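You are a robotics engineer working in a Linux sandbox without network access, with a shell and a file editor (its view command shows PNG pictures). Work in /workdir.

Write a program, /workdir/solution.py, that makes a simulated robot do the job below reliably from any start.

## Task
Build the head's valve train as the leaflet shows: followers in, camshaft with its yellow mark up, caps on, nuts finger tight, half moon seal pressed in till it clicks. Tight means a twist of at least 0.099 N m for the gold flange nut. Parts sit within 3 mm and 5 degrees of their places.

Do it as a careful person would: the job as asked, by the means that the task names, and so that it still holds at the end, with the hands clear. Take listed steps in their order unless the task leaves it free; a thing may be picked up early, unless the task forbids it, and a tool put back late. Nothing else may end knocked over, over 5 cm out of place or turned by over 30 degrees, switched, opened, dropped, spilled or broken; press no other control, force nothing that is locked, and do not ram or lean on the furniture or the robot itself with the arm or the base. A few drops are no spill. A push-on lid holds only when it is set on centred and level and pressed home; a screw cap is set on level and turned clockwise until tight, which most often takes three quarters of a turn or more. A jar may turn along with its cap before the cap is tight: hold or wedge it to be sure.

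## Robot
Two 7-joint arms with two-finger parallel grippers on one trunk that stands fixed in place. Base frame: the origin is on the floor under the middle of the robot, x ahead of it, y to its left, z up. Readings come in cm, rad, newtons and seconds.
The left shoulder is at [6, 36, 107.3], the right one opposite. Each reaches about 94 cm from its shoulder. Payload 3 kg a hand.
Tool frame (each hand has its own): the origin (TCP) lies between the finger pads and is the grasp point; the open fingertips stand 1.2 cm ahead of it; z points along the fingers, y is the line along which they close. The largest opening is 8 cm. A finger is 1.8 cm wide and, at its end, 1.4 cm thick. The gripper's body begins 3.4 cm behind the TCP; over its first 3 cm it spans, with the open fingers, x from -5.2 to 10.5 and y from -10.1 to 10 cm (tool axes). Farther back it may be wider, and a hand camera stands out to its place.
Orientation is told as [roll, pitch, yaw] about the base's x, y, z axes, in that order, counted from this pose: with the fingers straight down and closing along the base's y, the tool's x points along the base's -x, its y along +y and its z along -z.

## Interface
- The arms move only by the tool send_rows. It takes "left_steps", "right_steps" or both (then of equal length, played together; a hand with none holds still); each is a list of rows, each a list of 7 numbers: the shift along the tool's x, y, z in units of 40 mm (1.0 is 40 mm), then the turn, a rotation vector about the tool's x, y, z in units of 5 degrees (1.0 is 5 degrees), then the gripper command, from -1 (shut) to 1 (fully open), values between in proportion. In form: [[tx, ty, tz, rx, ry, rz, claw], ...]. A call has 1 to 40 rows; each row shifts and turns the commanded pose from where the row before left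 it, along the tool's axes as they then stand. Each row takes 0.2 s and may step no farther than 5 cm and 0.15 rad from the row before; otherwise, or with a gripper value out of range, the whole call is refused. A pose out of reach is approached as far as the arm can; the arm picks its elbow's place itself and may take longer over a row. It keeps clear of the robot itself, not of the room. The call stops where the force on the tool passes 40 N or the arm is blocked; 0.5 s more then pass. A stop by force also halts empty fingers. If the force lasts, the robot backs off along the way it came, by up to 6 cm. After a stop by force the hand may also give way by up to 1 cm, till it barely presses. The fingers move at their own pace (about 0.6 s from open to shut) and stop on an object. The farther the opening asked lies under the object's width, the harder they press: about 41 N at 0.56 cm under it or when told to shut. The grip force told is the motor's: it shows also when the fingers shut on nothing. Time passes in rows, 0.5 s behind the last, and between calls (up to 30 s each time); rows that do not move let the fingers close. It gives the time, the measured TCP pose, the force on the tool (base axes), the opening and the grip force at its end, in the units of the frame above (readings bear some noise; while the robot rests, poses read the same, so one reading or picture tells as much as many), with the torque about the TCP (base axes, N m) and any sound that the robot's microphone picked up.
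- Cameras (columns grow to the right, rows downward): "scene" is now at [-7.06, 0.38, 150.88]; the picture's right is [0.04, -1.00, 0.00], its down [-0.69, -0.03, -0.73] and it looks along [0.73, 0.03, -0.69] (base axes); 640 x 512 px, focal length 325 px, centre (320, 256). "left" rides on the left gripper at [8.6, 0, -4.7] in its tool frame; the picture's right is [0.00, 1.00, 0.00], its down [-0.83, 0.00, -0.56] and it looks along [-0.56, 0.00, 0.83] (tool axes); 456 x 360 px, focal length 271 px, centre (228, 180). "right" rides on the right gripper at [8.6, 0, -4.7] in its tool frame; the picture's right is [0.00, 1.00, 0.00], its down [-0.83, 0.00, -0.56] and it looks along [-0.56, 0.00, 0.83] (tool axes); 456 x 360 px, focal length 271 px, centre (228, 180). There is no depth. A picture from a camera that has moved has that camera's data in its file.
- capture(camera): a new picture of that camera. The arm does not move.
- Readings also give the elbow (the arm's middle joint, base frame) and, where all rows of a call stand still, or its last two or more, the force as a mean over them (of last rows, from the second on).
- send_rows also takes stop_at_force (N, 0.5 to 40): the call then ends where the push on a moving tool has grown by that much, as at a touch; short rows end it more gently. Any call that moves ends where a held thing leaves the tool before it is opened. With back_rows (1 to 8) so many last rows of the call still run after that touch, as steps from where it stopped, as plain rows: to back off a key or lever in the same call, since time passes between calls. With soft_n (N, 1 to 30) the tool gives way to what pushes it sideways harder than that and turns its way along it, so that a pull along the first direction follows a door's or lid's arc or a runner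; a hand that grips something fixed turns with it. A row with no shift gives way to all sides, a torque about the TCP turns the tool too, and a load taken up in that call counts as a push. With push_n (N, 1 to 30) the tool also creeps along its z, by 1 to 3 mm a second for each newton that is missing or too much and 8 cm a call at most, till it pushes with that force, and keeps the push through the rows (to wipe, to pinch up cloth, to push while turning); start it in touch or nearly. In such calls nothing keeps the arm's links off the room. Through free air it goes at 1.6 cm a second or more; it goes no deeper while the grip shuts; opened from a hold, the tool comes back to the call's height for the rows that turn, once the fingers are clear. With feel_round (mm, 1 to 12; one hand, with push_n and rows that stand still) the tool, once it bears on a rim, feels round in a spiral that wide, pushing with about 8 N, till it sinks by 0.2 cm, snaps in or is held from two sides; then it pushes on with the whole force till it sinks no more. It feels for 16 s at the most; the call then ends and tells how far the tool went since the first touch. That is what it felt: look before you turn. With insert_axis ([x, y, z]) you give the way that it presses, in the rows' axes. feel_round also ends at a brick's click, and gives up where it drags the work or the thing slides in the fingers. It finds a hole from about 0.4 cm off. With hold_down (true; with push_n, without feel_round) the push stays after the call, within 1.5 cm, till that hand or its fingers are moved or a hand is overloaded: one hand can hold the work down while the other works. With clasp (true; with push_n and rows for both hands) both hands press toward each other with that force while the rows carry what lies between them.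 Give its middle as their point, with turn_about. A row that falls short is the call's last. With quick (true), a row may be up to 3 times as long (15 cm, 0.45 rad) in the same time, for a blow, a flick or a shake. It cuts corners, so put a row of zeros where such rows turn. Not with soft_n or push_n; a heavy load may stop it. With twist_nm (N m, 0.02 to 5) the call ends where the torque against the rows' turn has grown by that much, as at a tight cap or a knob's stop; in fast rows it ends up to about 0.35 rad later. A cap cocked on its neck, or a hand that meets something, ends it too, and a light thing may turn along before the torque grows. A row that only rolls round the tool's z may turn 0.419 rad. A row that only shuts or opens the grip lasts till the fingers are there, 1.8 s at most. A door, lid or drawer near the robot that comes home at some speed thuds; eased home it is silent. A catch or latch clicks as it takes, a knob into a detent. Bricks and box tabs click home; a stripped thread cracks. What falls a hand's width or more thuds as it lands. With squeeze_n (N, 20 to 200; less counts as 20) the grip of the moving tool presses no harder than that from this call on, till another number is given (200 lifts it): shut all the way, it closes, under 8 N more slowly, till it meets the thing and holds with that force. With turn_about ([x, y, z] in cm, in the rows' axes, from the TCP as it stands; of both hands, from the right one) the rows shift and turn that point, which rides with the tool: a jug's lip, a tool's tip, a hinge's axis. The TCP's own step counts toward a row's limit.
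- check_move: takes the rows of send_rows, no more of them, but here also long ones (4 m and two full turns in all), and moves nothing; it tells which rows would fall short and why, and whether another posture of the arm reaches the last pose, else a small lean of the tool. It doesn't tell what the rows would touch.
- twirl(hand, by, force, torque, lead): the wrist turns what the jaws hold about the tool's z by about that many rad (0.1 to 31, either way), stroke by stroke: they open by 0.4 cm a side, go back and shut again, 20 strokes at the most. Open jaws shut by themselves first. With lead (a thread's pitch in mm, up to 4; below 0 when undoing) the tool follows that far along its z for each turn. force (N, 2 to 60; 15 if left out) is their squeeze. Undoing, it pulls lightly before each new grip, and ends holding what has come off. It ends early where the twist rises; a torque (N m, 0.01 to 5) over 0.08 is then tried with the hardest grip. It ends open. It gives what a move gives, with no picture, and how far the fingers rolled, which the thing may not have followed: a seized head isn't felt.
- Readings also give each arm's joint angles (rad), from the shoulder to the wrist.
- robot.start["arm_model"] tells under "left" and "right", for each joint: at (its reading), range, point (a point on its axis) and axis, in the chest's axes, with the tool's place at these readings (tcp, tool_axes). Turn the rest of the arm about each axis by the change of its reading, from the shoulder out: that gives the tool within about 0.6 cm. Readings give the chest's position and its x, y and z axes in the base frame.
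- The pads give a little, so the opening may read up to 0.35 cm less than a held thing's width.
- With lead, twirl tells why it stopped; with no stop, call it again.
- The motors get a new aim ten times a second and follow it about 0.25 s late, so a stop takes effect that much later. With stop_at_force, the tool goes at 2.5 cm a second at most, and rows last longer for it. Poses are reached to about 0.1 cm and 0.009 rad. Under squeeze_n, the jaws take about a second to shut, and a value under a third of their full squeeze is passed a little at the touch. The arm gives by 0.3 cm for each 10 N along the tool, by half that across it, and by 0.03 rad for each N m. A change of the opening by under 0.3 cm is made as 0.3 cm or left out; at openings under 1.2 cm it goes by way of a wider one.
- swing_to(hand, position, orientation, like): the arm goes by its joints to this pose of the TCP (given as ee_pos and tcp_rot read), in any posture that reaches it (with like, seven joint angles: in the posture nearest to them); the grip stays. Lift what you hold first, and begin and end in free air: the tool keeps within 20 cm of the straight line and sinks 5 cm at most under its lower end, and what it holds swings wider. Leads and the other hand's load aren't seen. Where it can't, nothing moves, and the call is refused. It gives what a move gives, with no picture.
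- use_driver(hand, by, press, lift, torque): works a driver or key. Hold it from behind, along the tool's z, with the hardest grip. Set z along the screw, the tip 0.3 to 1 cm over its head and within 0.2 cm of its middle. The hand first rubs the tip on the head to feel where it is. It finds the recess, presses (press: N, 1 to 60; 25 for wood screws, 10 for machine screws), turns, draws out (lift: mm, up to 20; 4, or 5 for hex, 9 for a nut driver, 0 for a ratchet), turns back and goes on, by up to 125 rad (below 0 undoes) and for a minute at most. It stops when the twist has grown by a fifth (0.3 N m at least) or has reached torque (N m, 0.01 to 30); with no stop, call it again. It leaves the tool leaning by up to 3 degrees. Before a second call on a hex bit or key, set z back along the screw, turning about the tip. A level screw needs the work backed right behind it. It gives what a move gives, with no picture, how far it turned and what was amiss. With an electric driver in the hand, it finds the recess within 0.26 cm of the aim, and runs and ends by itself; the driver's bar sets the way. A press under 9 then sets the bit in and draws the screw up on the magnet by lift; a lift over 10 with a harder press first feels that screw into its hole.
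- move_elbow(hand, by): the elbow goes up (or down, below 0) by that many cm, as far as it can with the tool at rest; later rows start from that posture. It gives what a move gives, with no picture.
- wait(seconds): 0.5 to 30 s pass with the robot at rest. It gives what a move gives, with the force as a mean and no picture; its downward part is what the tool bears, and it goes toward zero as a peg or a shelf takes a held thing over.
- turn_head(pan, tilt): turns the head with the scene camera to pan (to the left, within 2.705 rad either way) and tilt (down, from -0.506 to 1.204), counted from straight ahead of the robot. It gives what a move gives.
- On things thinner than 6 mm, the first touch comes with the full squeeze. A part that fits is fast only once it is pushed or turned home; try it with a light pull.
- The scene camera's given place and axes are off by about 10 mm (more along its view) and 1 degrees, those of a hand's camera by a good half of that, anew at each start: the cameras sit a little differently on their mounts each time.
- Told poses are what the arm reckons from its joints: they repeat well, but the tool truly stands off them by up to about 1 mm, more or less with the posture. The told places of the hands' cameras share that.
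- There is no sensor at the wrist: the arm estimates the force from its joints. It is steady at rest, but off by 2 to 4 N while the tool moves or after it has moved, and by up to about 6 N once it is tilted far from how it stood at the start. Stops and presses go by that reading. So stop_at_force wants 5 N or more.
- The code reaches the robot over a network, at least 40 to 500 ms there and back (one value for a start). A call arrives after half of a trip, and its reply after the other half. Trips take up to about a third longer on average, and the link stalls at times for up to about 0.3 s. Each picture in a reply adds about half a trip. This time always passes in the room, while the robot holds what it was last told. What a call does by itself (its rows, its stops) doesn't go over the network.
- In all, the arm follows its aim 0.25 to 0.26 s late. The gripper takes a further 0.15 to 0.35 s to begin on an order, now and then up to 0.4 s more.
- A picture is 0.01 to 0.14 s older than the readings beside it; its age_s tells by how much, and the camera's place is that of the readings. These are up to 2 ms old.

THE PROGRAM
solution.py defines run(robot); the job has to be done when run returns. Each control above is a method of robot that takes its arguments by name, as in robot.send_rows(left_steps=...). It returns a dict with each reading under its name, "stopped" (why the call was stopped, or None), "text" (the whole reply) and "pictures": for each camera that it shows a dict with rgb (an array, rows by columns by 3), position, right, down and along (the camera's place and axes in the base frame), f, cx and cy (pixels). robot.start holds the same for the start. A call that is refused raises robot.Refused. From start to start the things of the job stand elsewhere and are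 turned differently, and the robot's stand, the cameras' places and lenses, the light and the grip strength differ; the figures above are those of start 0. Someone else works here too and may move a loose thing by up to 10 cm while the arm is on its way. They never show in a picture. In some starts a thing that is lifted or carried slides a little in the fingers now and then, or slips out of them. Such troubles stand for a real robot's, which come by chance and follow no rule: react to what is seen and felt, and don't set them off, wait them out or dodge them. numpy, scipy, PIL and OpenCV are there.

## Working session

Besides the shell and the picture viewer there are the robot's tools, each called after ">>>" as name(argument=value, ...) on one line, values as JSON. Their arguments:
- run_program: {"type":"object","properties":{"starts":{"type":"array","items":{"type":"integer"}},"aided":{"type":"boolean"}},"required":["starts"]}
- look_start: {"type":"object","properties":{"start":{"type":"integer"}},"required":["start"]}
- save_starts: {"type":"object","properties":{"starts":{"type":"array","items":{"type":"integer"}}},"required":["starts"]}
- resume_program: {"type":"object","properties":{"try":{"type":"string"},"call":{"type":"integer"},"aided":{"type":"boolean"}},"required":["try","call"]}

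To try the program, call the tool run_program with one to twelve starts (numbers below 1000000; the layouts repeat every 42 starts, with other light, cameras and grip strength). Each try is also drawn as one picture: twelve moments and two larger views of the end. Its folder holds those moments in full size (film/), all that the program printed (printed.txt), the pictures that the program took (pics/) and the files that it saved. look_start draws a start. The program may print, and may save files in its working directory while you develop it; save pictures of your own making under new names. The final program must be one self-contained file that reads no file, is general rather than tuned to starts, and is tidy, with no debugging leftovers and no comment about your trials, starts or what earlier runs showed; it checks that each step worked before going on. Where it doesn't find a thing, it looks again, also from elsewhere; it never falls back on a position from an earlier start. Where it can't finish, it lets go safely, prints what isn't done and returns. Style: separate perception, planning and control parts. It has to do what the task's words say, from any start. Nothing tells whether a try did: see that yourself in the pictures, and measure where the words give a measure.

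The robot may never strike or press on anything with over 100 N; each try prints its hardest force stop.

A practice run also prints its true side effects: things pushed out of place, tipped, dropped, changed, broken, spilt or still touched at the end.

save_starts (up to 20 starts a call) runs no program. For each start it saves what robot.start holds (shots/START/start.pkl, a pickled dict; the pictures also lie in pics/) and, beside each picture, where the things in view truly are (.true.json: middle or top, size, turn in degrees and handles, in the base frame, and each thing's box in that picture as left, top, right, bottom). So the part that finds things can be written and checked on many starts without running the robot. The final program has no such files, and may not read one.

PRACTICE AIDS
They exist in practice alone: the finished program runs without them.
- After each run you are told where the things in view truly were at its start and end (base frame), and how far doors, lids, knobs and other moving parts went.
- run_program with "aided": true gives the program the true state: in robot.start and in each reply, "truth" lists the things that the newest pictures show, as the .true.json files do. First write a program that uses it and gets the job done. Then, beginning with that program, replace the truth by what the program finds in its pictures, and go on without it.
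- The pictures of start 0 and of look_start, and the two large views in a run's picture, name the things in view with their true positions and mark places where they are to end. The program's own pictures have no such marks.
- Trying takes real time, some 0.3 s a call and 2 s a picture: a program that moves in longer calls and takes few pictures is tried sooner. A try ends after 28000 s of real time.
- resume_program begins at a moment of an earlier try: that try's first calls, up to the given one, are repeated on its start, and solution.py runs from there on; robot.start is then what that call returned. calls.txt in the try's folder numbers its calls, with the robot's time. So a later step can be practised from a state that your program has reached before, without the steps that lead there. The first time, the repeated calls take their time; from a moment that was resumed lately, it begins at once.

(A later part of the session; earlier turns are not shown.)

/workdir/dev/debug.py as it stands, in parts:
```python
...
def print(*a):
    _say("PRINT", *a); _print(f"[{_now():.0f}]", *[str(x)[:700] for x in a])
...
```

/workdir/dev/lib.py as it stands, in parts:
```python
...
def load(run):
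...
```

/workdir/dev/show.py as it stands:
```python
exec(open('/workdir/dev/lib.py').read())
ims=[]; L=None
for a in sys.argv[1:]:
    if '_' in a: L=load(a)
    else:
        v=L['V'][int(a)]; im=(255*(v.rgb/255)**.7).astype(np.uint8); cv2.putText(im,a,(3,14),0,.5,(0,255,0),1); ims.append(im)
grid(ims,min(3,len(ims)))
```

>>> run_program(starts=[0,3,14], aided=true)

```text
start 0: the program ran to its end; ended at 1998 s after 719 calls; force stops 0; side effects: none; picture: runs/027_start0/film.png
truly, at the start (base frame, cm): cam follower middle [65.1, 27.5, 74.3], turned -95.0 degrees; cam follower middle [64.6, 21.3, 74.3], turned -95.0 degrees; cam follower middle [71.1, 26.9, 74.3], turned -95.0 degrees; cam follower middle [70.5, 20.8, 74.3], turned -95.0 degrees; cam follower middle [77.1, 26.4, 74.3], turned -95.0 degrees; cam follower middle [76.5, 20.2, 74.3], turned -95.0 degrees; new camshaft middle [64.5, -1.0, 76.2], turned -90.0 degrees; cam cap middle [70.5, -27.6, 73.8], turned -2.0 degrees; cam cap middle [75.1, -27.8, 73.8], turned -2.0 degrees; cam cap middle [79.7, -27.9, 73.8], turned -2.0 degrees; gold flange nut middle [61.4, -22.9, 73.3], turned -92.0 degrees; gold flange nut middle [61.3, -27.4, 73.3], turned -92.0 degrees; gold flange nut middle [61.2, -31.9, 73.3], turned -92.0 degrees; gold flange nut middle [66.0, -23.0, 73.3], turned -92.0 degrees; gold flange nut middle [65.9, -27.5, 73.3], turned -92.0 degrees; gold flange nut middle [65.8, -32.0, 73.3], turned -92.0 degrees
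truly, at the end (base frame, cm): cam follower middle [79.5, -7.9, 81.0], turned -129.0 degrees; cam follower middle [79.5, -13.3, 81.0], turned -32.0 degrees; cam follower middle [79.5, 1.7, 81.0], turned 158.0 degrees; cam follower middle [79.5, -3.7, 81.0], turned -112.0 degrees; cam follower middle [79.5, 5.9, 81.0], turned -121.0 degrees; cam follower middle [79.5, 11.3, 81.0], turned -104.0 degrees; new camshaft middle [79.5, -2.4, 84.0], turned -90.0 degrees; cam cap middle [79.5, -1.0, 85.1], turned -91.0 degrees; cam cap middle [79.5, -10.6, 85.1], turned -90.0 degrees; cam cap middle [79.5, 8.6, 85.1], turned -89.0 degrees; gold flange nut middle [81.9, 8.6, 86.6], turned -90.0 degrees; gold flange nut middle [77.1, 8.6, 86.6], turned 23.0 degrees; half moon seal middle [79.5, 14.2, 83.3], turned -90.0 degrees; black boot middle [62.3, -49.5, 74.6], turned -90.0 degrees; black boot middle [62.3, -45.7, 74.6], turned -90.0 degrees; black boot middle [62.3, -41.9, 74.6], turned -90.0 degrees
[1640] the nut is not where it was
[1985] the seal does not click
[1991] no way to bring a seal to its place
[1991] stopped: no way to bring a seal to its place
[1998] not done: 1 x seal

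start 3: the program ran to its end; ended at 1561 s after 603 calls; force stops 0; side effects: none; picture: runs/027_start3/film.png
truly, at the start (base frame, cm): cam follower middle [65.7, 26.0, 74.3], turned -92.0 degrees; cam follower middle [65.4, 19.8, 74.3], turned -92.0 degrees; cam follower middle [71.7, 25.8, 74.3], turned -92.0 degrees; cam follower middle [71.4, 19.6, 74.3], turned -92.0 degrees; cam follower middle [77.7, 25.5, 74.3], turned -92.0 degrees; cam follower middle [77.4, 19.3, 74.3], turned -92.0 degrees; new camshaft middle [63.5, -0.8, 76.2], turned -99.0 degrees; cam cap middle [70.9, -25.5, 73.8], turned 0.0 degrees; cam cap middle [75.5, -25.4, 73.8], turned 0.0 degrees; cam cap middle [80.1, -25.4, 73.8], turned 0.0 degrees; gold flange nut middle [61.7, -21.0, 73.3], turned -90.0 degrees; gold flange nut middle [61.7, -25.5, 73.3], turned -90.0 degrees; gold flange nut middle [61.7, -30.0, 73.3], turned -90.0 degrees; gold flange nut middle [66.3, -21.0, 73.3], turned -90.0 degrees; gold flange nut middle [66.3, -25.5, 73.3], turned -90.0 degrees; gold flange nut middle [66.3, -30.0, 73.3], turned -90.0 degrees
truly, at the end (base frame, cm): cam follower middle [79.5, -7.9, 81.0], turned 158.0 degrees; cam follower middle [79.5, -13.3, 81.0], turned -29.0 degrees; cam follower middle [79.5, -3.7, 81.0], turned -10.0 degrees; cam follower middle [79.5, 1.7, 81.0], turned -120.0 degrees; cam follower middle [79.5, 5.9, 81.0], turned -122.0 degrees; cam follower middle [79.5, 11.3, 81.0], turned -90.0 degrees; new camshaft middle [79.5, -2.4, 84.0], turned -90.0 degrees; cam cap middle [79.5, -1.0, 85.1], turned -90.0 degrees; cam cap middle [79.5, -10.6, 85.1], turned -91.0 degrees; cam cap middle [79.5, 8.6, 85.1], turned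 -90.0 degrees; gold flange nut middle [68.7, 9.8, 72.5], turned 136.0 degrees; gold flange nut middle [61.7, -30.1, 73.3], turned -89.0 degrees; gold flange nut middle [66.2, -21.1, 73.3], turned -92.0 degrees; gold flange nut middle [66.3, -25.5, 73.3], turned -89.0 degrees; gold flange nut middle [66.3, -30.0, 73.3], turned -90.0 degrees; half moon seal middle [86.6, -25.4, 73.7], turned -90.0 degrees
[788] the part left the fingers
[928] the nut does not go in
[1026] the nut does not go in
[1120] the nut does not go in
[1217] the nut does not go in
[1312] the nut does not go in
[1405] the part left the fingers
[1557] the nut does not go in
[1557] stopped: gave up on a nut
[1561] not done: 6 x nut
[1561] not done: 1 x seal

start 14: the program ran to its end; ended at 628 s after 231 calls; force stops 0; side effects: none; picture: runs/027_start14/film.png
truly, at the start (base frame, cm): cam follower middle [72.2, 17.0, 74.3], turned -103.0 degrees; cam follower middle [70.8, 11.0, 74.3], turned -103.0 degrees; cam follower middle [78.0, 15.7, 74.3], turned -103.0 degrees; cam follower middle [76.6, 9.6, 74.3], turned -103.0 degrees; cam follower middle [83.9, 14.3, 74.3], turned -103.0 degrees; cam follower middle [82.5, 8.3, 74.3], turned -103.0 degrees; new camshaft middle [61.7, -12.8, 76.2], turned -91.0 degrees; cam cap middle [71.5, -36.8, 73.8], turned 0.0 degrees; cam cap middle [76.1, -36.8, 73.8], turned 0.0 degrees; cam cap middle [80.7, -36.9, 73.8], turned 0.0 degrees; gold flange nut middle [62.3, -32.2, 73.3], turned -90.0 degrees; gold flange nut middle [62.3, -36.7, 73.3], turned -90.0 degrees; gold flange nut middle [62.2, -41.2, 73.3], turned -90.0 degrees; gold flange nut middle [66.9, -32.3, 73.3], turned -90.0 degrees; gold flange nut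 middle [66.9, -36.8, 73.3], turned -90.0 degrees; gold flange nut middle [66.8, -41.3, 73.3], turned -90.0 degrees
truly, at the end (base frame, cm): cam follower middle [79.5, -17.9, 81.0], turned -101.0 degrees; cam follower middle [79.5, -23.3, 81.0], turned 2.0 degrees; cam follower middle [79.5, -13.7, 81.0], turned -41.0 degrees; cam follower middle [79.5, -8.3, 81.0], turned -110.0 degrees; cam follower middle [79.5, -4.1, 81.0], turned -127.0 degrees; cam follower middle [82.5, 8.3, 74.3], turned -103.0 degrees; new camshaft middle [61.7, -12.8, 76.2], turned -91.0 degrees; cam cap middle [71.5, -36.8, 73.8], turned 0.0 degrees; cam cap middle [76.1, -36.8, 73.8], turned 0.0 degrees; cam cap middle [80.7, -36.9, 73.8], turned 0.0 degrees; gold flange nut middle [62.3, -32.2, 73.3], turned -90.0 degrees; gold flange nut middle [62.3, -36.7, 73.3], turned -90.0 degrees; gold flange nut middle [62.2, -41.2, 73.3], turned -90.0 degrees; gold flange nut middle [66.9, -32.3, 73.3], turned -90.0 degrees; gold flange nut middle [66.9, -36.8, 73.3], turned -90.0 degrees; gold flange nut middle [66.8, -41.3, 73.3], turned -90.0 degrees
[621] stopped: no way to bring a follower to its place
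[628] not done: 1 x follower
[628] not done: 1 x camshaft
[628] not done: 3 x cap
[628] not done: 6 x nut
[628] not done: 1 x seal
```

View /workdir/runs/027_start0/film.png

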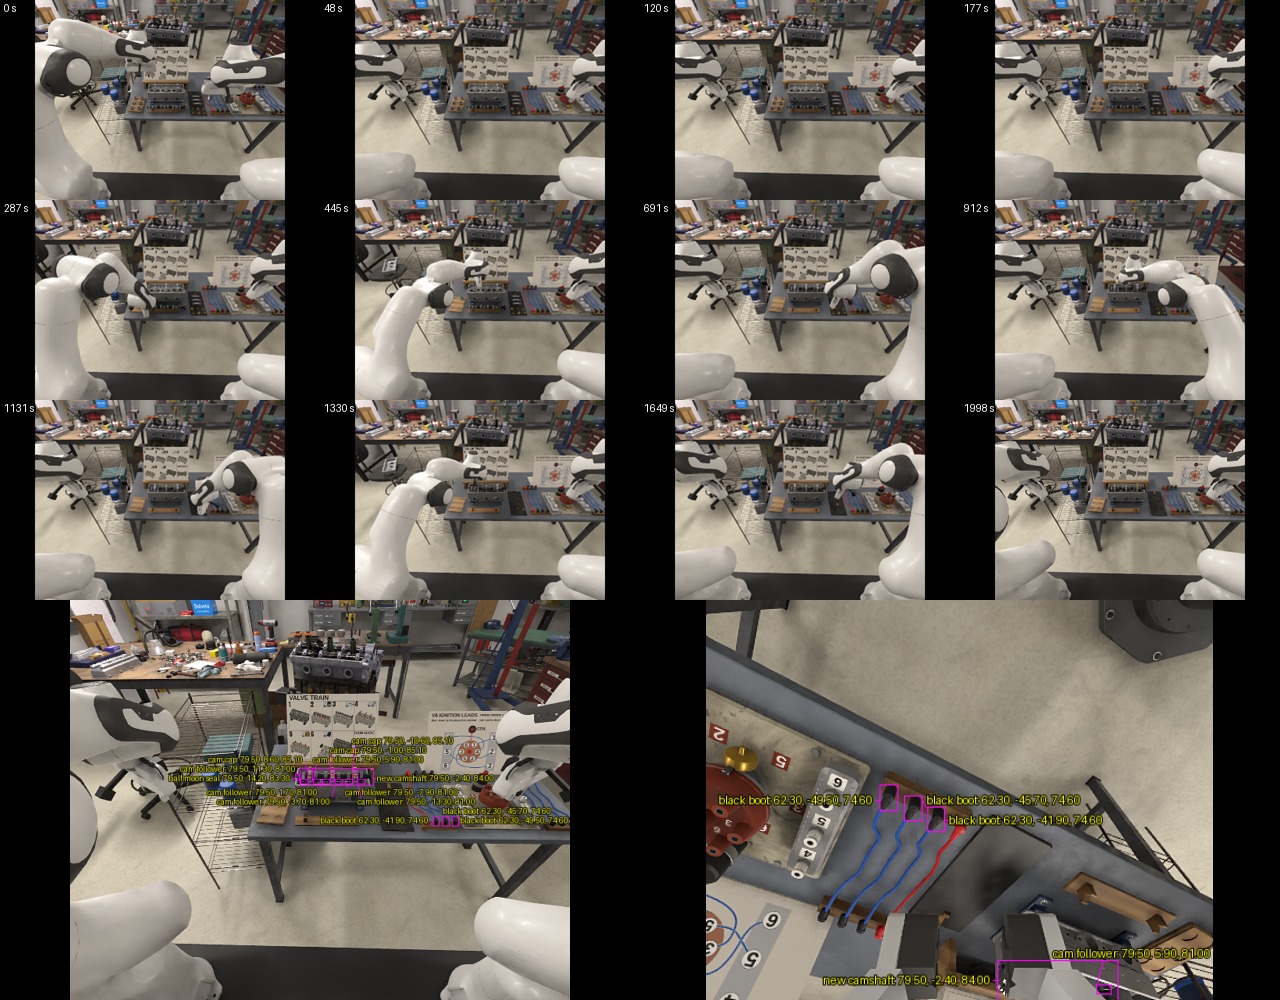

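```bash
cd /workdir; grep -n "POSTURE\|OFF AIM" runs/027_*/log.txt | cut -c1-200 | head; n=$(grep -n "> fit nut" runs/027_start0/log.txt | head -1 | cut -d: -f1); sed -n "$n,\$p" runs/027_start0/log.txt | grep -v likeness | sed -n 1,48p | cut -c1-190
```

```text
runs/027_start0/log.txt:874:[ 1970.9]        OFF AIM (-0.00 15.90 0.50 | 0.0 -0.0 0.0) (0.01 15.92 1.31 | -0.1 -0.1 -0.4) [0.096, 0.974, 0.284, 1.161, -0.265, 1.038, 0.396] [-6.5, 2.7, 12.5]
runs/027_start0/log.txt:876:[ 1972.2]        OFF AIM (-0.00 15.90 3.10 | 0.0 -0.0 0.0) (-0.02 15.88 2.26 | -0.1 0.3 0.2) [0.101, 0.96, 0.281, 1.155, -0.265, 1.065, 0.4] [0.3, 0.1, -2.0]
runs/027_start0/log.txt:879:[ 1981.0]        OFF AIM (-0.00 15.90 0.50 | 0.0 -0.0 0.0) (0.06 15.85 1.30 | 0.2 -0.4 -0.3) [0.101, 0.97, 0.276, 1.168, -0.262, 1.03, 0.403] [-5.7, 3.2, 14.3]
runs/027_start0/log.txt:881:[ 1982.3]        OFF AIM (-0.00 15.90 3.10 | 0.0 -0.0 0.0) (-0.05 15.92 2.19 | 0.2 0.2 0.2) [0.105, 0.958, 0.274, 1.161, -0.26, 1.059, 0.403] [-0.5, 0.6, -0.3]
[  687.0]  > fit nut (-2.40 0.00 2.00 | 0.0 0.0 0.0)
[  687.0]    < plan [nut(-18.23 -21.78 -10.47 | 59.0 0.0 0.0), Leg[right take(-18.23 -21.78 -8.90 | 59.0 -5.0 0.0) leave(-2.40 0.00 4.27 | 60.0 -5.0 0.0) last=True w=1.3 cost=0.08]] cpu 0.5
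[  687.0]    > measure nut(-18.23 -21.78 -10.47 | 59.0 0.0 0.0) right (-18.23 -21.78 -8.90 | -121.0 5.0 -180.0)
[  691.1]      look 66 right (-18.25 -21.77 0.11 | 59.1 -5.0 0.4) true nut head [-18.13 -21.91 -10.78] tool [ 1.01 -0.25 10.84] yaw -92.0 tilt 0
[  692.9]      look 67 right (-18.23 -21.83 -5.33 | 58.7 -5.1 0.0) true nut head [-18.13 -21.91 -10.78] tool [ 0.5  -0.13  5.43] yaw -92.0 tilt 0
[  692.9]    < plan [nut(-18.13 -21.91 -11.15 | 117.9 0.0 0.0), Leg[right take(-18.13 -21.91 -9.57 | 57.9 -5.0 0.0) leave(-2.40 0.00 4.27 | 60.0 -5.0 0.0) last=True w=1.3 cost=0.07]] cpu 0.0
[  692.9]    > grasp 
[  698.0]      #308 right 5 {'stop_at_force': 9} (-18.15 -21.94 -9.60 | 57.8 -4.7 -0.1) gap 2.58 F [1.4, 0.2, 0.4] |  
[  699.7]      #309 right 3 {'squeeze_n': 60} (-18.15 -21.94 -9.59 | 57.8 -4.7 -0.1) gap 1.24 F [1.5, 0.2, 0.5] |  
[  699.7]    < grasp (0.10 0.00 1.55 | 180.0 -5.0 180.0) cpu 0.0
[  699.7]    look 68 right (-18.15 -21.94 -9.59 | 57.8 -4.7 -0.1) true nut head [-18.13 -21.91 -10.78] tool [0.06 0.   1.19] yaw -93.0 tilt 0
[  699.7]    < seen [(0.09 0.02 1.58 | -180.0 -3.4 -180.0), 0.515] cpu 0.0
[  701.7]    > insert hold(0.10 0.00 1.55 | 180.0 -5.0 180.0) (-2.40 -0.00 2.70 | 60.0 0.0 0.0)
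[  706.6]      look 69 right (-2.45 -0.02 5.68 | 60.0 -5.0 0.1) true nut head [-2.37  0.05  4.52] tool [ 0.   -0.04  1.16] yaw -90.0 tilt 1
[  706.6]      < seen [(0.09 0.02 1.60 | 180.0 -3.4 180.0), 0.485] cpu 0.0
[  706.6]      < seen [(0.10 0.03 1.60 | 180.0 -4.2 180.0), 0.490] cpu 0.0
[  710.1]      #315 right 8 {'stop_at_force': 6} (-2.41 -0.07 4.45 | 60.0 -4.9 0.0) gap 1.21 F [1.2, 0.1, 1.8] | row 6 (right hand): TOUCH; the commanded pose now lies on the row's line, as 
[  713.1]    > run_down nut(-2.40 -0.00 2.70 | 60.0 0.0 0.0)
[  718.0]      #318 right 21 {} (-2.46 -0.00 6.25 | 179.9 0.2 -0.1) gap 2.32 F [0.7, -0.8, -0.6] T [0.26, 0.22, 0.03] |  
[  719.3]      #319 right 3 {} (-2.45 0.04 5.21 | 179.9 0.1 -0.1) gap 2.32 F [-0.6, 0.0, 0.3] T [0.09, 0.08, 0.19] |  
[  721.4]      #320 right 7 {'stop_at_force': 9} (-2.45 0.01 4.18 | 179.8 0.1 -0.1) gap 2.32 F [0.0, 1.0, 0.8] T [0.01, 0.1, 0.09] |  
[  723.1]      #321 right 3 {'squeeze_n': 60} (-2.45 -0.02 4.20 | -179.7 0.1 -0.1) gap 1.24 F [0.5, 0.0, 0.5] T [0.05, 0.11, 0.08] |  
[  724.4]      #322 right 3 {} (-2.44 0.01 4.19 | 150.2 0.2 -0.1) gap 1.24 F [1.7, 1.0, 2.9] T [-0.05, 0.39, 0.12] |  
[  727.2]      #323 right 11 {} (-2.33 -0.07 4.15 | -49.0 -0.2 0.2) gap 1.24 F [3.7, -1.7, 3.0] T [0.11, 0.23, 0.07] |  
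[  733.2]      #324 right 19 {} (-2.42 -0.01 4.09 | 161.2 0.2 -0.1) gap 1.24 F [-0.2, 0.0, 1.7] T [-0.06, 0.16, 0.01] |  
[  736.3]      #325 right 12 {} (-2.36 -0.03 4.01 | -49.0 -0.0 0.0) gap 1.24 F [3.9, 2.5, -0.6] T [-0.04, 0.07, -0.03] |  
[  741.8]      #326 right 19 {} (-2.44 0.02 4.03 | 161.4 -0.1 0.1) gap 1.24 F [-0.2, 0.1, 2.2] T [0.13, 0.04, -0.05] |  
[  744.8]      #327 right 12 {} (-2.31 -0.06 3.97 | -49.1 -0.2 0.2) gap 1.24 F [4.6, 1.5, 2.1] T [-0.08, 0.31, 0.02] |  
[  750.1]      #328 right 19 {} (-2.38 -0.00 3.97 | 161.2 -0.1 0.0) gap 1.24 F [0.7, 0.4, 1.2] T [-0.08, 0.19, 0.01] |  
[  753.3]      #329 right 12 {} (-2.35 -0.02 3.88 | -49.0 -0.0 0.0) gap 1.24 F [0.2, 0.0, -1.2] T [0.12, 0.17, -0.04] |  
[  758.8]      #330 right 19 {} (-2.40 0.01 3.84 | 161.1 0.0 0.1) gap 1.24 F [2.0, 0.3, -1.1] T [0.01, 0.31, -0.09] |  
[  761.8]      #331 right 12 {} (-2.35 -0.05 3.79 | -48.9 -0.1 0.2) gap 1.24 F [6.0, 1.6, 0.0] T [0.16, 0.27, 0.07] |  
[  767.5]      #332 right 19 {} (-2.42 -0.01 3.81 | 161.4 0.1 0.0) gap 1.24 F [1.5, -0.4, 1.4] T [0.12, 0.22, -0.05] |  
[  770.6]      #333 right 12 {} (-2.34 -0.06 3.75 | -49.0 -0.2 0.2) gap 1.24 F [5.6, 1.2, -1.3] T [0.03, 0.41, -0.03] |  
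[  776.2]      #334 right 19 {} (-2.38 -0.01 3.71 | 161.5 0.1 0.1) gap 1.24 F [-0.7, 0.4, 0.5] T [-0.08, -0.04, -0.01] |  
[  779.3]      #335 right 12 {} (-2.36 -0.00 3.63 | -48.6 0.1 0.1) gap 1.24 F [0.1, -1.2, -0.5] T [0.26, 0.1, -0.01] |  
[  784.3]      #336 right 19 {} (-2.40 0.02 3.60 | 161.4 0.2 0.1) gap 1.24 F [0.2, -0.3, -0.5] T [0.06, 0.1, -0.03] |  
[  787.5]      #337 right 12 {} (-2.35 -0.05 3.52 | -49.0 -0.1 0.2) gap 1.24 F [5.7, 2.7, 0.6] T [0.04, 0.14, 0.03] |  
[  793.5]      #338 right 19 {} (-2.41 -0.00 3.61 | 161.2 0.1 0.0) gap 1.24 F [0.6, -0.5, -0.5] T [0.06, 0.29, -0.12] |  
[  796.6]      #339 right 12 {} (-2.35 -0.06 3.55 | -48.9 -0.2 0.2) gap 1.24 F [5.2, 2.4, -0.6] T [-0.05, 0.18, 0.05] |  
[  802.3]      #340 right 19 {} (-2.44 -0.00 3.57 | 161.9 -0.0 0.0) gap 1.33 F [1.0, -0.4, 0.3] T [0.21, 0.22, 0.14] |  
[  805.4]      #341 right 12 {} (-2.44 0.05 3.60 | -49.0 -0.3 0.1) gap 1.36 F [3.7, 0.1, -0.8] T [0.01, 0.36, 0.02] |  
[  810.6]      #342 right 19 {} (-2.41 -0.01 3.71 | 161.8 0.1 0.0) gap 1.3 F [0.3, -1.4, 3.9] T [0.24, 0.23, 0.23] |  
[  813.6]      #343 right 12 {} (-2.39 -0.00 3.71 | -49.0 -0.1 0.1) gap 1.34 F [0.8, 0.3, 3.0] T [0.09, 0.12, -0.08] |  
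[  815.3]      #344 right 2 {} (-2.39 -0.00 3.71 | -48.9 -0.1 0.1) gap 2.33 F [0.1, -0.2, -0.8] T [0.09, 0.05, -0.07] |  
[  816.8]      #345 right 4 {} (-2.39 0.02 6.52 | -48.9 -0.1 0.1) gap 2.33 F [1.6, 0.4, -1.9] T [0.13, 0.16, -0.11] |  
[  816.8]  > fit nut (2.40 0.00 2.00 | 0.0 0.0 0.0)
[  816.8]    < plan [nut(-13.76 -21.89 -10.59 | 61.5 0.0 0.0), Leg[right take(-13.76 -21.89 -8.90 | 61.5 -15.0 -0.0) leave(2.40 0.00 4.39 | 0.0 -15.0 0.0) last=True w=1.3 cost=0.95]] cpu 0.2
```

```bash
cd /workdir; n=$(grep -n "> fit seal" runs/027_start0/log.txt | head -1 | cut -d: -f1); sed -n "$n,\$p" runs/027_start0/log.txt | cut -c1-210 | awk '!/likeness/ || /0\.[2-9][0-9]$/' | head -70; tail -22 runs/027_start0/calls.txt | cut -c1-260
```

```text
[ 1877.1]  > fit seal (0.00 15.20 0.00 | 0.0 0.0 0.0)
[ 1877.1]    > search seal
[ 1877.1]      > survey seal 5 -26
[ 1884.4]        look 93 right (-5.64 -26.10 5.35 | 179.9 41.9 0.2) 
[ 1884.4]        likeness seal(6.47 -27.04 -8.89 | -1.4 0.0 0.0) [view93] 0.36
[ 1884.4]    < plan [seal(6.47 -27.04 -8.89 | -1.4 0.0 0.0), Leg[right take(6.47 -27.04 -8.38 | -1.4 -12.0 3.0) leave(-19.50 -15.25 -9.87 | 60.0 -12.0 3.0) last=False w=1.3 cost=3.14]] cpu 1.3
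[ 1884.4]    > measure seal(6.47 -27.04 -8.89 | -1.4 0.0 0.0) right (6.47 -27.04 -8.38 | 178.6 12.0 177.0)
[ 1895.2]      look 94 right (6.44 -27.06 0.67 | -1.2 -11.9 3.0) 
[ 1898.4]      look 95 right (6.50 -26.99 -4.94 | -1.2 -11.9 3.0) 
[ 1898.4]      likeness seal(6.63 -27.08 -9.43 | -1.0 0.0 0.0) [view94, view95] 0.42
[ 1898.4]      likeness seal(6.66 -27.06 -9.46 | 179.4 0.0 0.0) [view94, view95] 0.42
[ 1898.4]      likeness seal(6.63 -27.09 -9.41 | -1.0 -0.6 1.9) [view94, view95] 0.42
[ 1898.4]      likeness seal(6.63 -27.08 -9.43 | -1.0 0.0 0.0) [view94, view95] 0.42
[ 1898.4]      likeness seal(6.63 -27.08 -9.43 | -1.0 0.0 0.0) [view94] 0.41
[ 1898.4]      likeness seal(6.63 -27.08 -9.43 | -1.0 0.0 0.0) [view95] 0.43
[ 1898.4]    < plan [seal(6.63 -27.08 -9.43 | -1.0 0.0 0.0), Leg[right take(6.63 -27.08 -8.92 | -1.0 -12.0 3.0) leave(-19.50 -15.25 -9.87 | 60.0 -12.0 3.0) last=False w=1.3 cost=3.14]] cpu 1.4
[ 1898.4]    > grasp 
[ 1907.7]      #677 right 5 {'stop_at_force': 9} (6.62 -27.06 -8.90 | -0.7 -12.1 3.0) gap 2.6 F [1.4, 1.2, -0.6] |  
[ 1909.7]      #678 right 3 {'squeeze_n': 25} (6.61 -27.05 -8.91 | -0.7 -12.1 3.0) gap 1.2 F [1.4, 1.2, -0.6] |  
[ 1909.7]    < grasp (0.09 -0.03 0.51 | -179.4 -12.0 176.9) cpu 0.0
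[ 1909.7]    look 96 right (6.61 -27.05 -8.91 | -0.7 -12.1 3.0) 
[ 1909.7]    < seen [(0.09 0.03 0.52 | -179.4 -11.9 176.9), 0.345] cpu 0.0
[ 1911.7]    > set_down hold(0.09 -0.03 0.51 | -179.4 -12.0 176.9) (-19.50 -15.25 -10.38 | 60.0 0.0 0.0)
[ 1917.0]      look 97 right (-19.49 -15.28 -7.58 | 59.9 -12.1 2.9) 
[ 1917.0]      < seen [(0.09 0.03 0.50 | -179.4 -11.9 176.9), 0.454] cpu 0.0
[ 1917.0]      < seen [(0.09 0.03 0.50 | -179.4 -12.1 176.9), 0.454] cpu 0.0
[ 1921.7]      #684 right 15 {'stop_at_force': 6} (-19.56 -15.19 -9.81 | 59.9 -12.1 2.9) gap 1.2 F [1.1, -0.1, 1.4] | row 12 (right hand): TOUCH; the commanded pose now lies on the row's line, as far along as t
[ 1924.8]    < plan [seal(-19.55 -15.18 -10.33 | 59.9 -0.1 -0.1), Leg[left take(-19.42 -15.25 -9.58 | -30.1 -0.1 0.1) leave(-0.00 15.05 1.35 | -90.0 -0.0 0.0) last=True w=3.35 cost=0.17]] cpu 0.1
[ 1924.8]    > measure seal(-19.55 -15.18 -10.33 | 59.9 -0.1 -0.1) left (-19.42 -15.25 -9.58 | 149.9 0.1 179.9)
[ 1933.0]      look 98 left (-19.51 -15.29 -0.57 | -30.3 -0.1 0.1) 
[ 1934.7]      look 99 left (-19.45 -15.32 -6.05 | -29.9 -0.1 0.1) 
[ 1934.7]      likeness seal(-19.67 -15.07 -10.31 | 60.4 -0.1 -0.1) [view98, view99] 0.51
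[ 1934.7]      likeness seal(-19.67 -15.07 -10.31 | -120.0 -0.1 -0.1) [view98, view99] 0.51
[ 1934.7]      likeness seal(-19.64 -15.08 -10.35 | -120.0 -0.6 0.1) [view98, view99] 0.51
[ 1934.7]      likeness seal(-19.67 -15.07 -10.31 | -120.0 -0.1 -0.1) [view98, view99] 0.51
[ 1934.7]      likeness seal(-19.67 -15.07 -10.31 | -120.0 -0.1 -0.1) [view98] 0.49
[ 1934.7]      likeness seal(-19.67 -15.07 -10.31 | -120.0 -0.1 -0.1) [view99] 0.54
[ 1934.7]    < plan [seal(-19.67 -15.07 -10.31 | -120.0 -0.1 -0.1), Leg[left take(-19.54 -15.15 -9.57 | -30.0 0.1 -0.1) leave(-0.00 15.05 1.35 | -90.0 -0.0 0.0) last=True w=3.35 cost=0.17]] cpu 0.1
[ 1934.7]    > grasp 
[ 1940.0]      #694 left 5 {'stop_at_force': 9} (-19.51 -15.13 -9.57 | -30.3 0.1 -0.1) gap 4.67 F [-0.5, 0.5, -0.9] |  
[ 1942.1]      #695 left 3 {'squeeze_n': 25} (-19.50 -15.13 -9.56 | -29.8 0.1 -0.1) gap 3.2 F [-0.6, 0.4, -1.0] |  
[ 1942.1]    < grasp (0.17 -0.00 0.75 | -90.0 0.0 180.0) cpu 0.0
[ 1942.1]    look 100 left (-19.50 -15.13 -9.56 | -29.8 0.1 -0.1) 
[ 1942.1]    < seen [(0.16 0.00 0.73 | -90.0 0.0 179.0), 0.420] cpu 0.0
[ 1944.1]    > insert hold(0.17 -0.00 0.75 | -90.0 0.0 180.0) (0.00 15.20 0.60 | 180.0 0.0 0.0)
[ 1949.8]      look 101 left (0.11 15.01 2.67 | -89.9 -0.2 0.1) true cap head [0.06 9.6  1.04] tool [-5.4  -0.07  1.65] yaw -89.0 tilt 0
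[ 1949.8]      < seen [(0.18 0.01 0.71 | -90.0 0.0 -179.8), 0.415] cpu 0.0
[ 1949.8]      < seen [(0.17 0.01 0.72 | -90.0 0.0 -180.0), 0.419] cpu 0.0
[ 1953.5]      #701 left 7 {'stop_at_force': 6} (0.00 15.06 1.21 | -90.3 0.1 0.0) gap 3.29 F [-0.8, 0.0, -1.2] |  
[ 1956.6]    > press_home seal(0.00 15.20 0.60 | 180.0 0.0 0.0)
[ 1959.5]      #704 left 3 {'squeeze_n': 20} (-0.02 15.03 5.68 | -90.3 0.1 0.0) gap 0.0 F [-1.5, -0.4, -0.7] |  
[ 1963.6]      > press (-0.00 15.90 1.80 | 180.0 0.0 180.0) [1.300, -1.300] 25
[ 1970.9]        OFF AIM (-0.00 15.90 0.50 | 0.0 -0.0 0.0) (0.01 15.92 1.31 | -0.1 -0.1 -0.4) [0.096, 0.974, 0.284, 1.161, -0.265, 1.038, 0.396] [-6.5, 2.7, 12.5]
[ 1970.9]        #707 left 27 {'stop_at_force': 25} (0.01 15.92 1.31 | -0.1 -0.1 -0.4) gap 0.0 F [-6.5, 2.7, 12.5] |  
[ 1972.2]        OFF AIM (-0.00 15.90 3.10 | 0.0 -0.0 0.0) (-0.02 15.88 2.26 | -0.1 0.3 0.2) [0.101, 0.96, 0.281, 1.155, -0.265, 1.065, 0.4] [0.3, 0.1, -2.0]
[ 1973.5]      < press [-0.493, time: 1970.9 left_ee] cpu 0.0
[ 1973.5]      > press (-0.00 15.90 1.80 | 180.0 0.0 180.0) [1.300, -1.300] 38
[ 1981.0]        OFF AIM (-0.00 15.90 0.50 | 0.0 -0.0 0.0) (0.06 15.85 1.30 | 0.2 -0.4 -0.3) [0.101, 0.97, 0.276, 1.168, -0.262, 1.03, 0.403] [-5.7, 3.2, 14.3]
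[ 1981.0]        #711 left 28 {'stop_at_force': 38} (0.06 15.85 1.30 | 0.2 -0.4 -0.3) gap 0.0 F [-5.7, 3.2, 14.3] |  
[ 1982.3]        OFF AIM (-0.00 15.90 3.10 | 0.0 -0.0 0.0) (-0.05 15.92 2.19 | 0.2 0.2 0.2) [0.105, 0.958, 0.274, 1.161, -0.26, 1.059, 0.403] [-0.5, 0.6, -0.3]
[ 1983.6]      < press [-0.503, time: 1981.0 left_ee] cpu 0.0
[ 1985.3]    PRINT the seal does not click
[ 1985.3]    < plan [seal(0.00 15.20 0.60 | 180.0 0.0 0.0), Leg[left take(-0.00 15.05 1.35 | -90.0 -0.0 0.0) leave(-0.00 15.05 1.35 | -90.0 -0.0 0.0) last=True w=3.35 cost=0.11]] cpu 0.1
[ 1985.3]    > measure seal(0.00 15.20 0.60 | 180.0 0.0 0.0) left (-0.00 15.05 1.35 | 90.0 0.0 180.0)
[ 1988.8]      look 102 left (-0.02 15.01 10.39 | -90.0 0.1 0.0) true nut head [-2.34  9.61  2.54] tool [-5.41 -2.32  7.84] yaw 23.0 tilt 0
[ 1990.6]      look 103 left (0.02 15.08 4.83 | -90.0 0.1 0.1) true nut head [-2.34  9.61  2.54] tool [-5.47 -2.37  2.28] yaw 23.0 tilt 0
[ 1990.6]      likeness seal(0.05 15.23 0.17 | 179.8 0.0 0.0) [view102, view103] 0.40
[ 1990.6]      likeness seal(0.05 15.23 0.17 | 179.8 0.0 0.0) [view102, view103] 0.40
[ 1990.6]      likeness seal(0.05 15.25 0.19 | 179.8 -0.8 0.1) [view102, view103] 0.40
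[ 1990.6]      likeness seal(0.05 15.23 0.17 | 179.8 0.0 0.0) [view102, view103] 0.40
698 1949.8 s send_rows
699 1950.0 s capture
700 1951.4 s send_rows
701 1953.5 s send_rows
702 1955.0 s send_rows
703 1956.6 s send_rows
704 1959.5 s send_rows
705 1963.6 s send_rows
706 1964.9 s send_rows
707 1970.9 s send_rows
708 1972.2 s send_rows
709 1973.5 s send_rows
710 1974.8 s send_rows
711 1981.0 s send_rows
712 1982.3 s send_rows
713 1983.6 s send_rows
714 1985.3 s send_rows
715 1988.8 s send_rows
716 1989.0 s capture
717 1990.6 s send_rows
718 1990.8 s capture
719 1998.3 s send_rows
```

```bash
cd /workdir; python dev/show.py 027_start0 101 102 103; grep -n "seal" -i runs/0{0,1}*/printed.txt | head -5 | cut -c1-200; python - <<'E'
import pickle
L=pickle.load(open('/workdir/runs/027_start0/log.pkl','rb'))
for i in (95,97,99,101,103):
    print(i,[t for t in L['views'][i]['truth'] if 'seal' in t['name']], L['views'][i]['origin'][:3,3])
E
```

```text
runs/019_start0/printed.txt:18:not done: 1 x seal
95 [{'name': 'half moon seal', 'centre': [86.2, -28.1, 73.7], 'size': [1.3, 3.4, 1.7], 'yaw': -92.0, 'tilt': 0, 'foot_top_z': [72.9, 74.6]}] [79.46622111 -0.94255522 84.07913982]
97 [{'name': 'half moon seal', 'centre': [60.0, -16.2, 75.1], 'size': [1.3, 3.4, 1.7], 'yaw': -30.0, 'tilt': 0, 'foot_top_z': [74.2, 75.9]}] [79.46622111 -0.94255522 84.07913982]
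99 [{'name': 'half moon seal', 'centre': [59.9, -16.2, 72.8], 'size': [1.3, 3.4, 1.7], 'yaw': -30.0, 'tilt': 0, 'foot_top_z': [72.0, 73.7]}] [79.48744835 -1.00123738 84.06335561]
101 [{'name': 'half moon seal', 'centre': [79.5, 14.1, 85.1], 'size': [1.3, 3.4, 1.7], 'yaw': -90.0, 'tilt': 1, 'foot_top_z': [84.2, 85.9]}] [79.48744835 -1.00123738 84.06335561]
103 [{'name': 'half moon seal', 'centre': [79.5, 14.2, 83.3], 'size': [1.3, 3.4, 1.7], 'yaw': -90.0, 'tilt': 0, 'foot_top_z': [82.5, 84.2]}] [79.48744835 -1.00123738 84.06335561]
```

View /workdir/view/a.png

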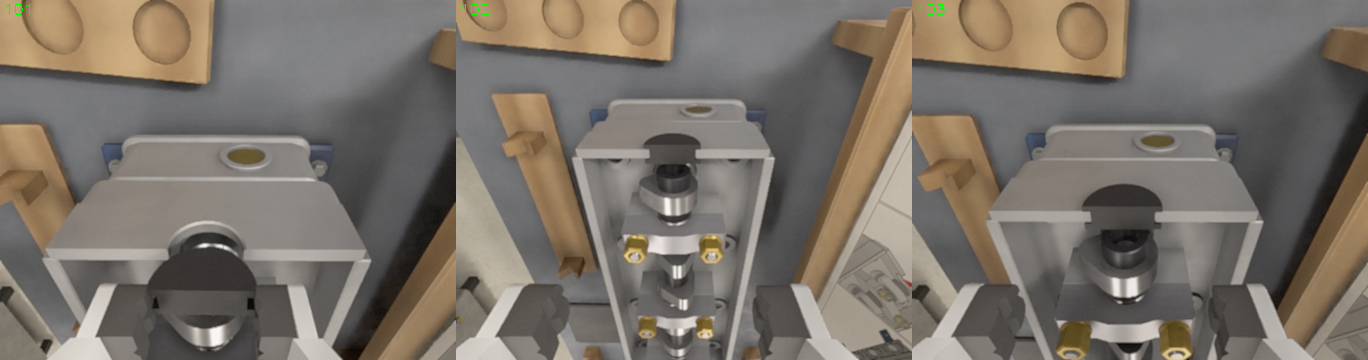

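```bash
cd /workdir; n=$(grep -n "> fit nut" runs/027_start3/log.txt | head -1 | cut -d: -f1); sed -n "$n,\$p" runs/027_start3/log.txt | cut -c1-215 | awk '!/likeness/ || /0\.[3-9][0-9]$/' | grep -v "survey\|grasp\|#.*squeeze\|stop_at_force': 9" | head -64
```

```text
[  735.8]  > fit nut (-2.40 0.00 2.00 | 0.0 0.0 0.0)
[  735.8]    < plan [nut(-18.05 -19.91 -10.82 | 59.3 0.0 0.0), Leg[right take(-18.05 -19.91 -9.24 | 59.3 -5.0 0.0) leave(-2.40 0.00 4.27 | 60.0 -5.0 0.0) last=True w=1.3 cost=0.08]] cpu 0.4
[  735.8]    > measure nut(-18.05 -19.91 -10.82 | 59.3 0.0 0.0) right (-18.05 -19.91 -9.24 | -120.7 5.0 -180.0)
[  740.1]      look 67 right (-18.00 -19.99 -0.29 | 59.6 -5.0 0.1) true nut head [-17.78 -20.02 -10.77] tool [ 0.84 -0.23 10.45] yaw -90.0 tilt 0
[  741.8]      look 68 right (-18.04 -19.92 -5.74 | 59.1 -5.0 0.1) true nut head [-17.78 -20.02 -10.77] tool [ 0.39 -0.28  5.01] yaw -90.0 tilt 0
[  741.8]      likeness nut(-17.87 -20.16 -11.06 | 56.3 0.0 0.0) [view67, view68] 0.49
[  741.8]      likeness nut(-17.92 -20.21 -10.99 | 58.5 0.0 0.0) [view67, view68] 0.49
[  741.8]      likeness nut(-17.91 -20.22 -10.98 | 58.4 0.2 -0.4) [view67, view68] 0.50
[  741.8]      likeness nut(-17.92 -20.21 -10.99 | 58.5 0.0 0.0) [view67, view68] 0.49
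[  741.8]      likeness nut(-17.92 -20.21 -10.99 | 58.5 0.0 0.0) [view67] 0.49
[  741.8]      likeness nut(-17.92 -20.21 -10.99 | 58.5 0.0 0.0) [view68] 0.49
[  741.8]    < plan [nut(-17.92 -20.21 -10.99 | 58.5 0.0 0.0), Leg[right take(-17.92 -20.21 -9.41 | 58.5 -5.0 0.0) leave(-2.40 0.00 4.27 | 60.0 -5.0 0.0) last=True w=1.3 cost=0.08]] cpu 0.1
[  748.5]    look 69 right (-17.89 -20.28 -9.43 | 58.4 -5.0 0.1) true nut head [-17.78 -20.02 -10.67] tool [-0.17  0.04  1.26] yaw -91.0 tilt 0
[  748.5]    < seen [(0.08 0.00 1.65 | 180.0 -3.0 180.0), 0.526] cpu 0.0
[  750.4]    > insert hold(0.09 0.00 1.56 | 180.0 -5.0 180.0) (-2.40 -0.00 2.70 | 60.0 0.0 0.0)
[  755.1]      look 70 right (-2.51 -0.00 5.61 | 60.1 -4.8 -0.1) true nut head [-2.39  0.19  4.33] tool [-0.12 -0.01  1.29] yaw -89.0 tilt 0
[  755.1]      < seen [(0.10 0.01 1.64 | 180.0 -5.3 180.0), 0.478] cpu 0.0
[  755.1]      < seen [(0.11 0.01 1.65 | 180.0 -5.3 180.0), 0.480] cpu 0.0
[  758.2]      #328 right 8 {'stop_at_force': 6} (-2.44 0.02 5.05 | 60.2 -4.8 -0.1) gap 1.22 F [0.2, 1.9, 1.7] | row 5 (right hand): TOUCH; the commanded pose now lies on the row's line, as far along as the tool got
[  763.5]      #329 right 3 {'push_n': 6, 'feel_round': 3} (-2.52 -0.22 4.57 | 60.1 -5.3 -0.5) gap 1.22 F [2.2, 2.4, 1.6] | row 3 (right hand): it sank and bears again, or is held from two sides; the commanded pose 
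[  765.8]      look 71 right (-2.43 -0.10 5.69 | 60.0 -4.7 0.2) true nut head [-2.29  0.19  4.13] tool [-0.19  0.02  1.58] yaw -90.0 tilt 0
[  765.8]      < seen [(0.10 0.01 1.83 | 180.0 -3.7 180.0), 0.505] cpu 0.0
[  765.8]      < seen [(0.12 0.01 1.84 | 180.0 -5.2 180.0), 0.518] cpu 0.0
[  768.9]      #333 right 8 {'stop_at_force': 6} (-2.39 -0.05 5.29 | 60.1 -7.1 0.0) gap 1.22 F [0.2, 4.1, 2.2] | row 5 (right hand): TOUCH; the commanded pose now lies on the row's line, as far along as the tool got
[  774.9]      #334 right 3 {'push_n': 6, 'feel_round': 4} (-2.55 -0.36 4.82 | 60.1 -7.1 -0.1) gap 1.22 F [-0.5, 3.2, 3.0] | row 3 (right hand): it sank and bears again, or is held from two sides; the commanded pose
[  777.1]      look 72 right (-2.45 -0.07 5.81 | 60.1 -7.1 0.0) true nut head [-2.29  0.29  4.13] tool [-0.18  0.04  1.72] yaw -90.0 tilt 3
[  777.1]      < seen [(0.18 0.01 1.93 | 180.0 -9.9 180.0), 0.458] cpu 0.0
[  777.1]      < seen [(0.21 0.00 1.93 | -180.0 -12.9 -180.0), 0.479] cpu 0.0
[  780.2]      #338 right 8 {'stop_at_force': 6} (-2.48 -0.20 5.32 | 59.7 -14.8 -0.1) gap 1.19 F [-0.5, 1.9, 2.9] | row 5 (right hand): TOUCH; the commanded pose now lies on the row's line, as far along as the tool 
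[  786.1]      #339 right 3 {'push_n': 6, 'feel_round': 5} (-2.63 -0.45 4.86 | 60.1 -15.0 0.0) gap 1.19 F [0.4, 1.6, 3.1] | row 3 (right hand): it sank and bears again, or is held from two sides; the commanded pose 
[  786.1]    > set_down hold(0.20 -0.00 1.84 | -180.0 -14.9 -180.0) (-17.92 -20.21 -10.99 | 58.5 0.0 0.0)
[  787.5]      #340 right 20 {} (-3.71 -1.88 6.37 | 60.0 -15.0 0.0) gap 0.0 F [1.3, 2.9, 1.8] | row 3 (right hand): the held thing left the tool; the commanded pose is now the measured one 
[  787.5]    PRINT the part left the fingers
[  787.5]    > search nut [-3.71 -1.88]
[  792.0]        look 73 right (-12.91 3.39 5.31 | 149.9 41.9 -0.1) true nut head [-2.39 -0.01  3.23] tool [ 6.66 -2.31  8.77] yaw -89.0 tilt 0
[  794.7]        look 74 right (-24.16 4.30 5.24 | 149.9 42.0 -0.1) 
[  797.3]        look 75 right (-25.25 -6.70 5.25 | 149.9 41.9 -0.1) 
[  797.3]        likeness nut(-13.35 -19.88 -10.91 | 60.1 0.0 0.0) [view75] 0.44
[  797.3]        likeness nut(-13.22 -24.48 -11.18 | 60.0 0.0 0.0) [view75] 0.44
[  797.3]        likeness nut(-13.17 -29.06 -11.27 | 60.9 0.0 0.0) [view75] 0.43
[  797.3]        likeness nut(-17.86 -24.43 -11.04 | 57.0 0.0 0.0) [view75] 0.43
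[  797.3]        likeness nut(-17.82 -28.97 -11.14 | 60.4 0.0 0.0) [view75] 0.43
[  800.4]        look 76 right (-25.21 14.32 5.21 | 150.3 42.2 0.2) 
[  804.1]        look 77 right (-9.31 -16.87 5.28 | 119.9 41.8 -0.0) 
[  804.1]        likeness nut(-17.72 -28.92 -11.01 | 55.4 0.0 0.0) [view77] 0.44
[  804.1]        likeness nut(-13.17 -28.96 -11.13 | 57.4 0.0 0.0) [view77] 0.46
[  804.1]        likeness nut(-13.12 -19.98 -10.73 | 59.7 0.0 0.0) [view77] 0.53
[  804.1]        likeness nut(-17.65 -24.44 -10.81 | -0.8 0.0 0.0) [view77] 0.42
[  804.1]        likeness nut(-13.11 -24.38 -10.74 | 0.1 0.0 0.0) [view77] 0.48
[  808.7]        look 78 right (-25.12 25.31 5.15 | 149.9 42.2 0.2) 
[  811.6]        look 79 right (-17.60 23.09 5.28 | -180.0 41.9 -0.2) 
[  816.1]        look 80 right (-5.62 -25.95 5.46 | -179.6 42.0 0.3) 
[  816.1]        likeness nut(-13.08 -24.55 -10.92 | 50.8 0.0 0.0) [view80] 0.46
[  819.1]        look 81 right (-24.60 -25.96 5.35 | 179.8 42.1 0.0) 
[  819.1]        likeness nut(-17.93 -24.59 -10.52 | 6.0 0.0 0.0) [view81] 0.54
[  819.1]        likeness nut(-13.39 -24.57 -10.66 | 61.8 0.0 0.0) [view81] 0.48
[  819.1]        likeness nut(-13.37 -28.94 -10.66 | 57.3 0.0 0.0) [view81] 0.46
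[  819.1]        likeness nut(-17.93 -28.94 -10.38 | 7.3 0.0 0.0) [view81] 0.54
[  819.1]        likeness nut(-13.44 -20.16 -10.62 | 60.7 0.0 0.0) [view81] 0.48
[  823.8]        look 82 right (-6.18 20.74 5.20 | -149.9 42.1 0.3) 
[  828.6]        look 83 right (-17.17 -32.64 5.26 | 150.1 41.7 0.2) 
[  828.6]        likeness nut(-17.75 -24.66 -10.83 | 62.2 0.0 0.0) [view83] 0.48
[  828.6]        likeness nut(-17.69 -29.14 -10.54 | 57.3 0.0 0.0) [view83] 0.53
[  828.6]        likeness nut(-13.22 -24.56 -11.02 | 63.3 0.0 0.0) [view83] 0.48
```

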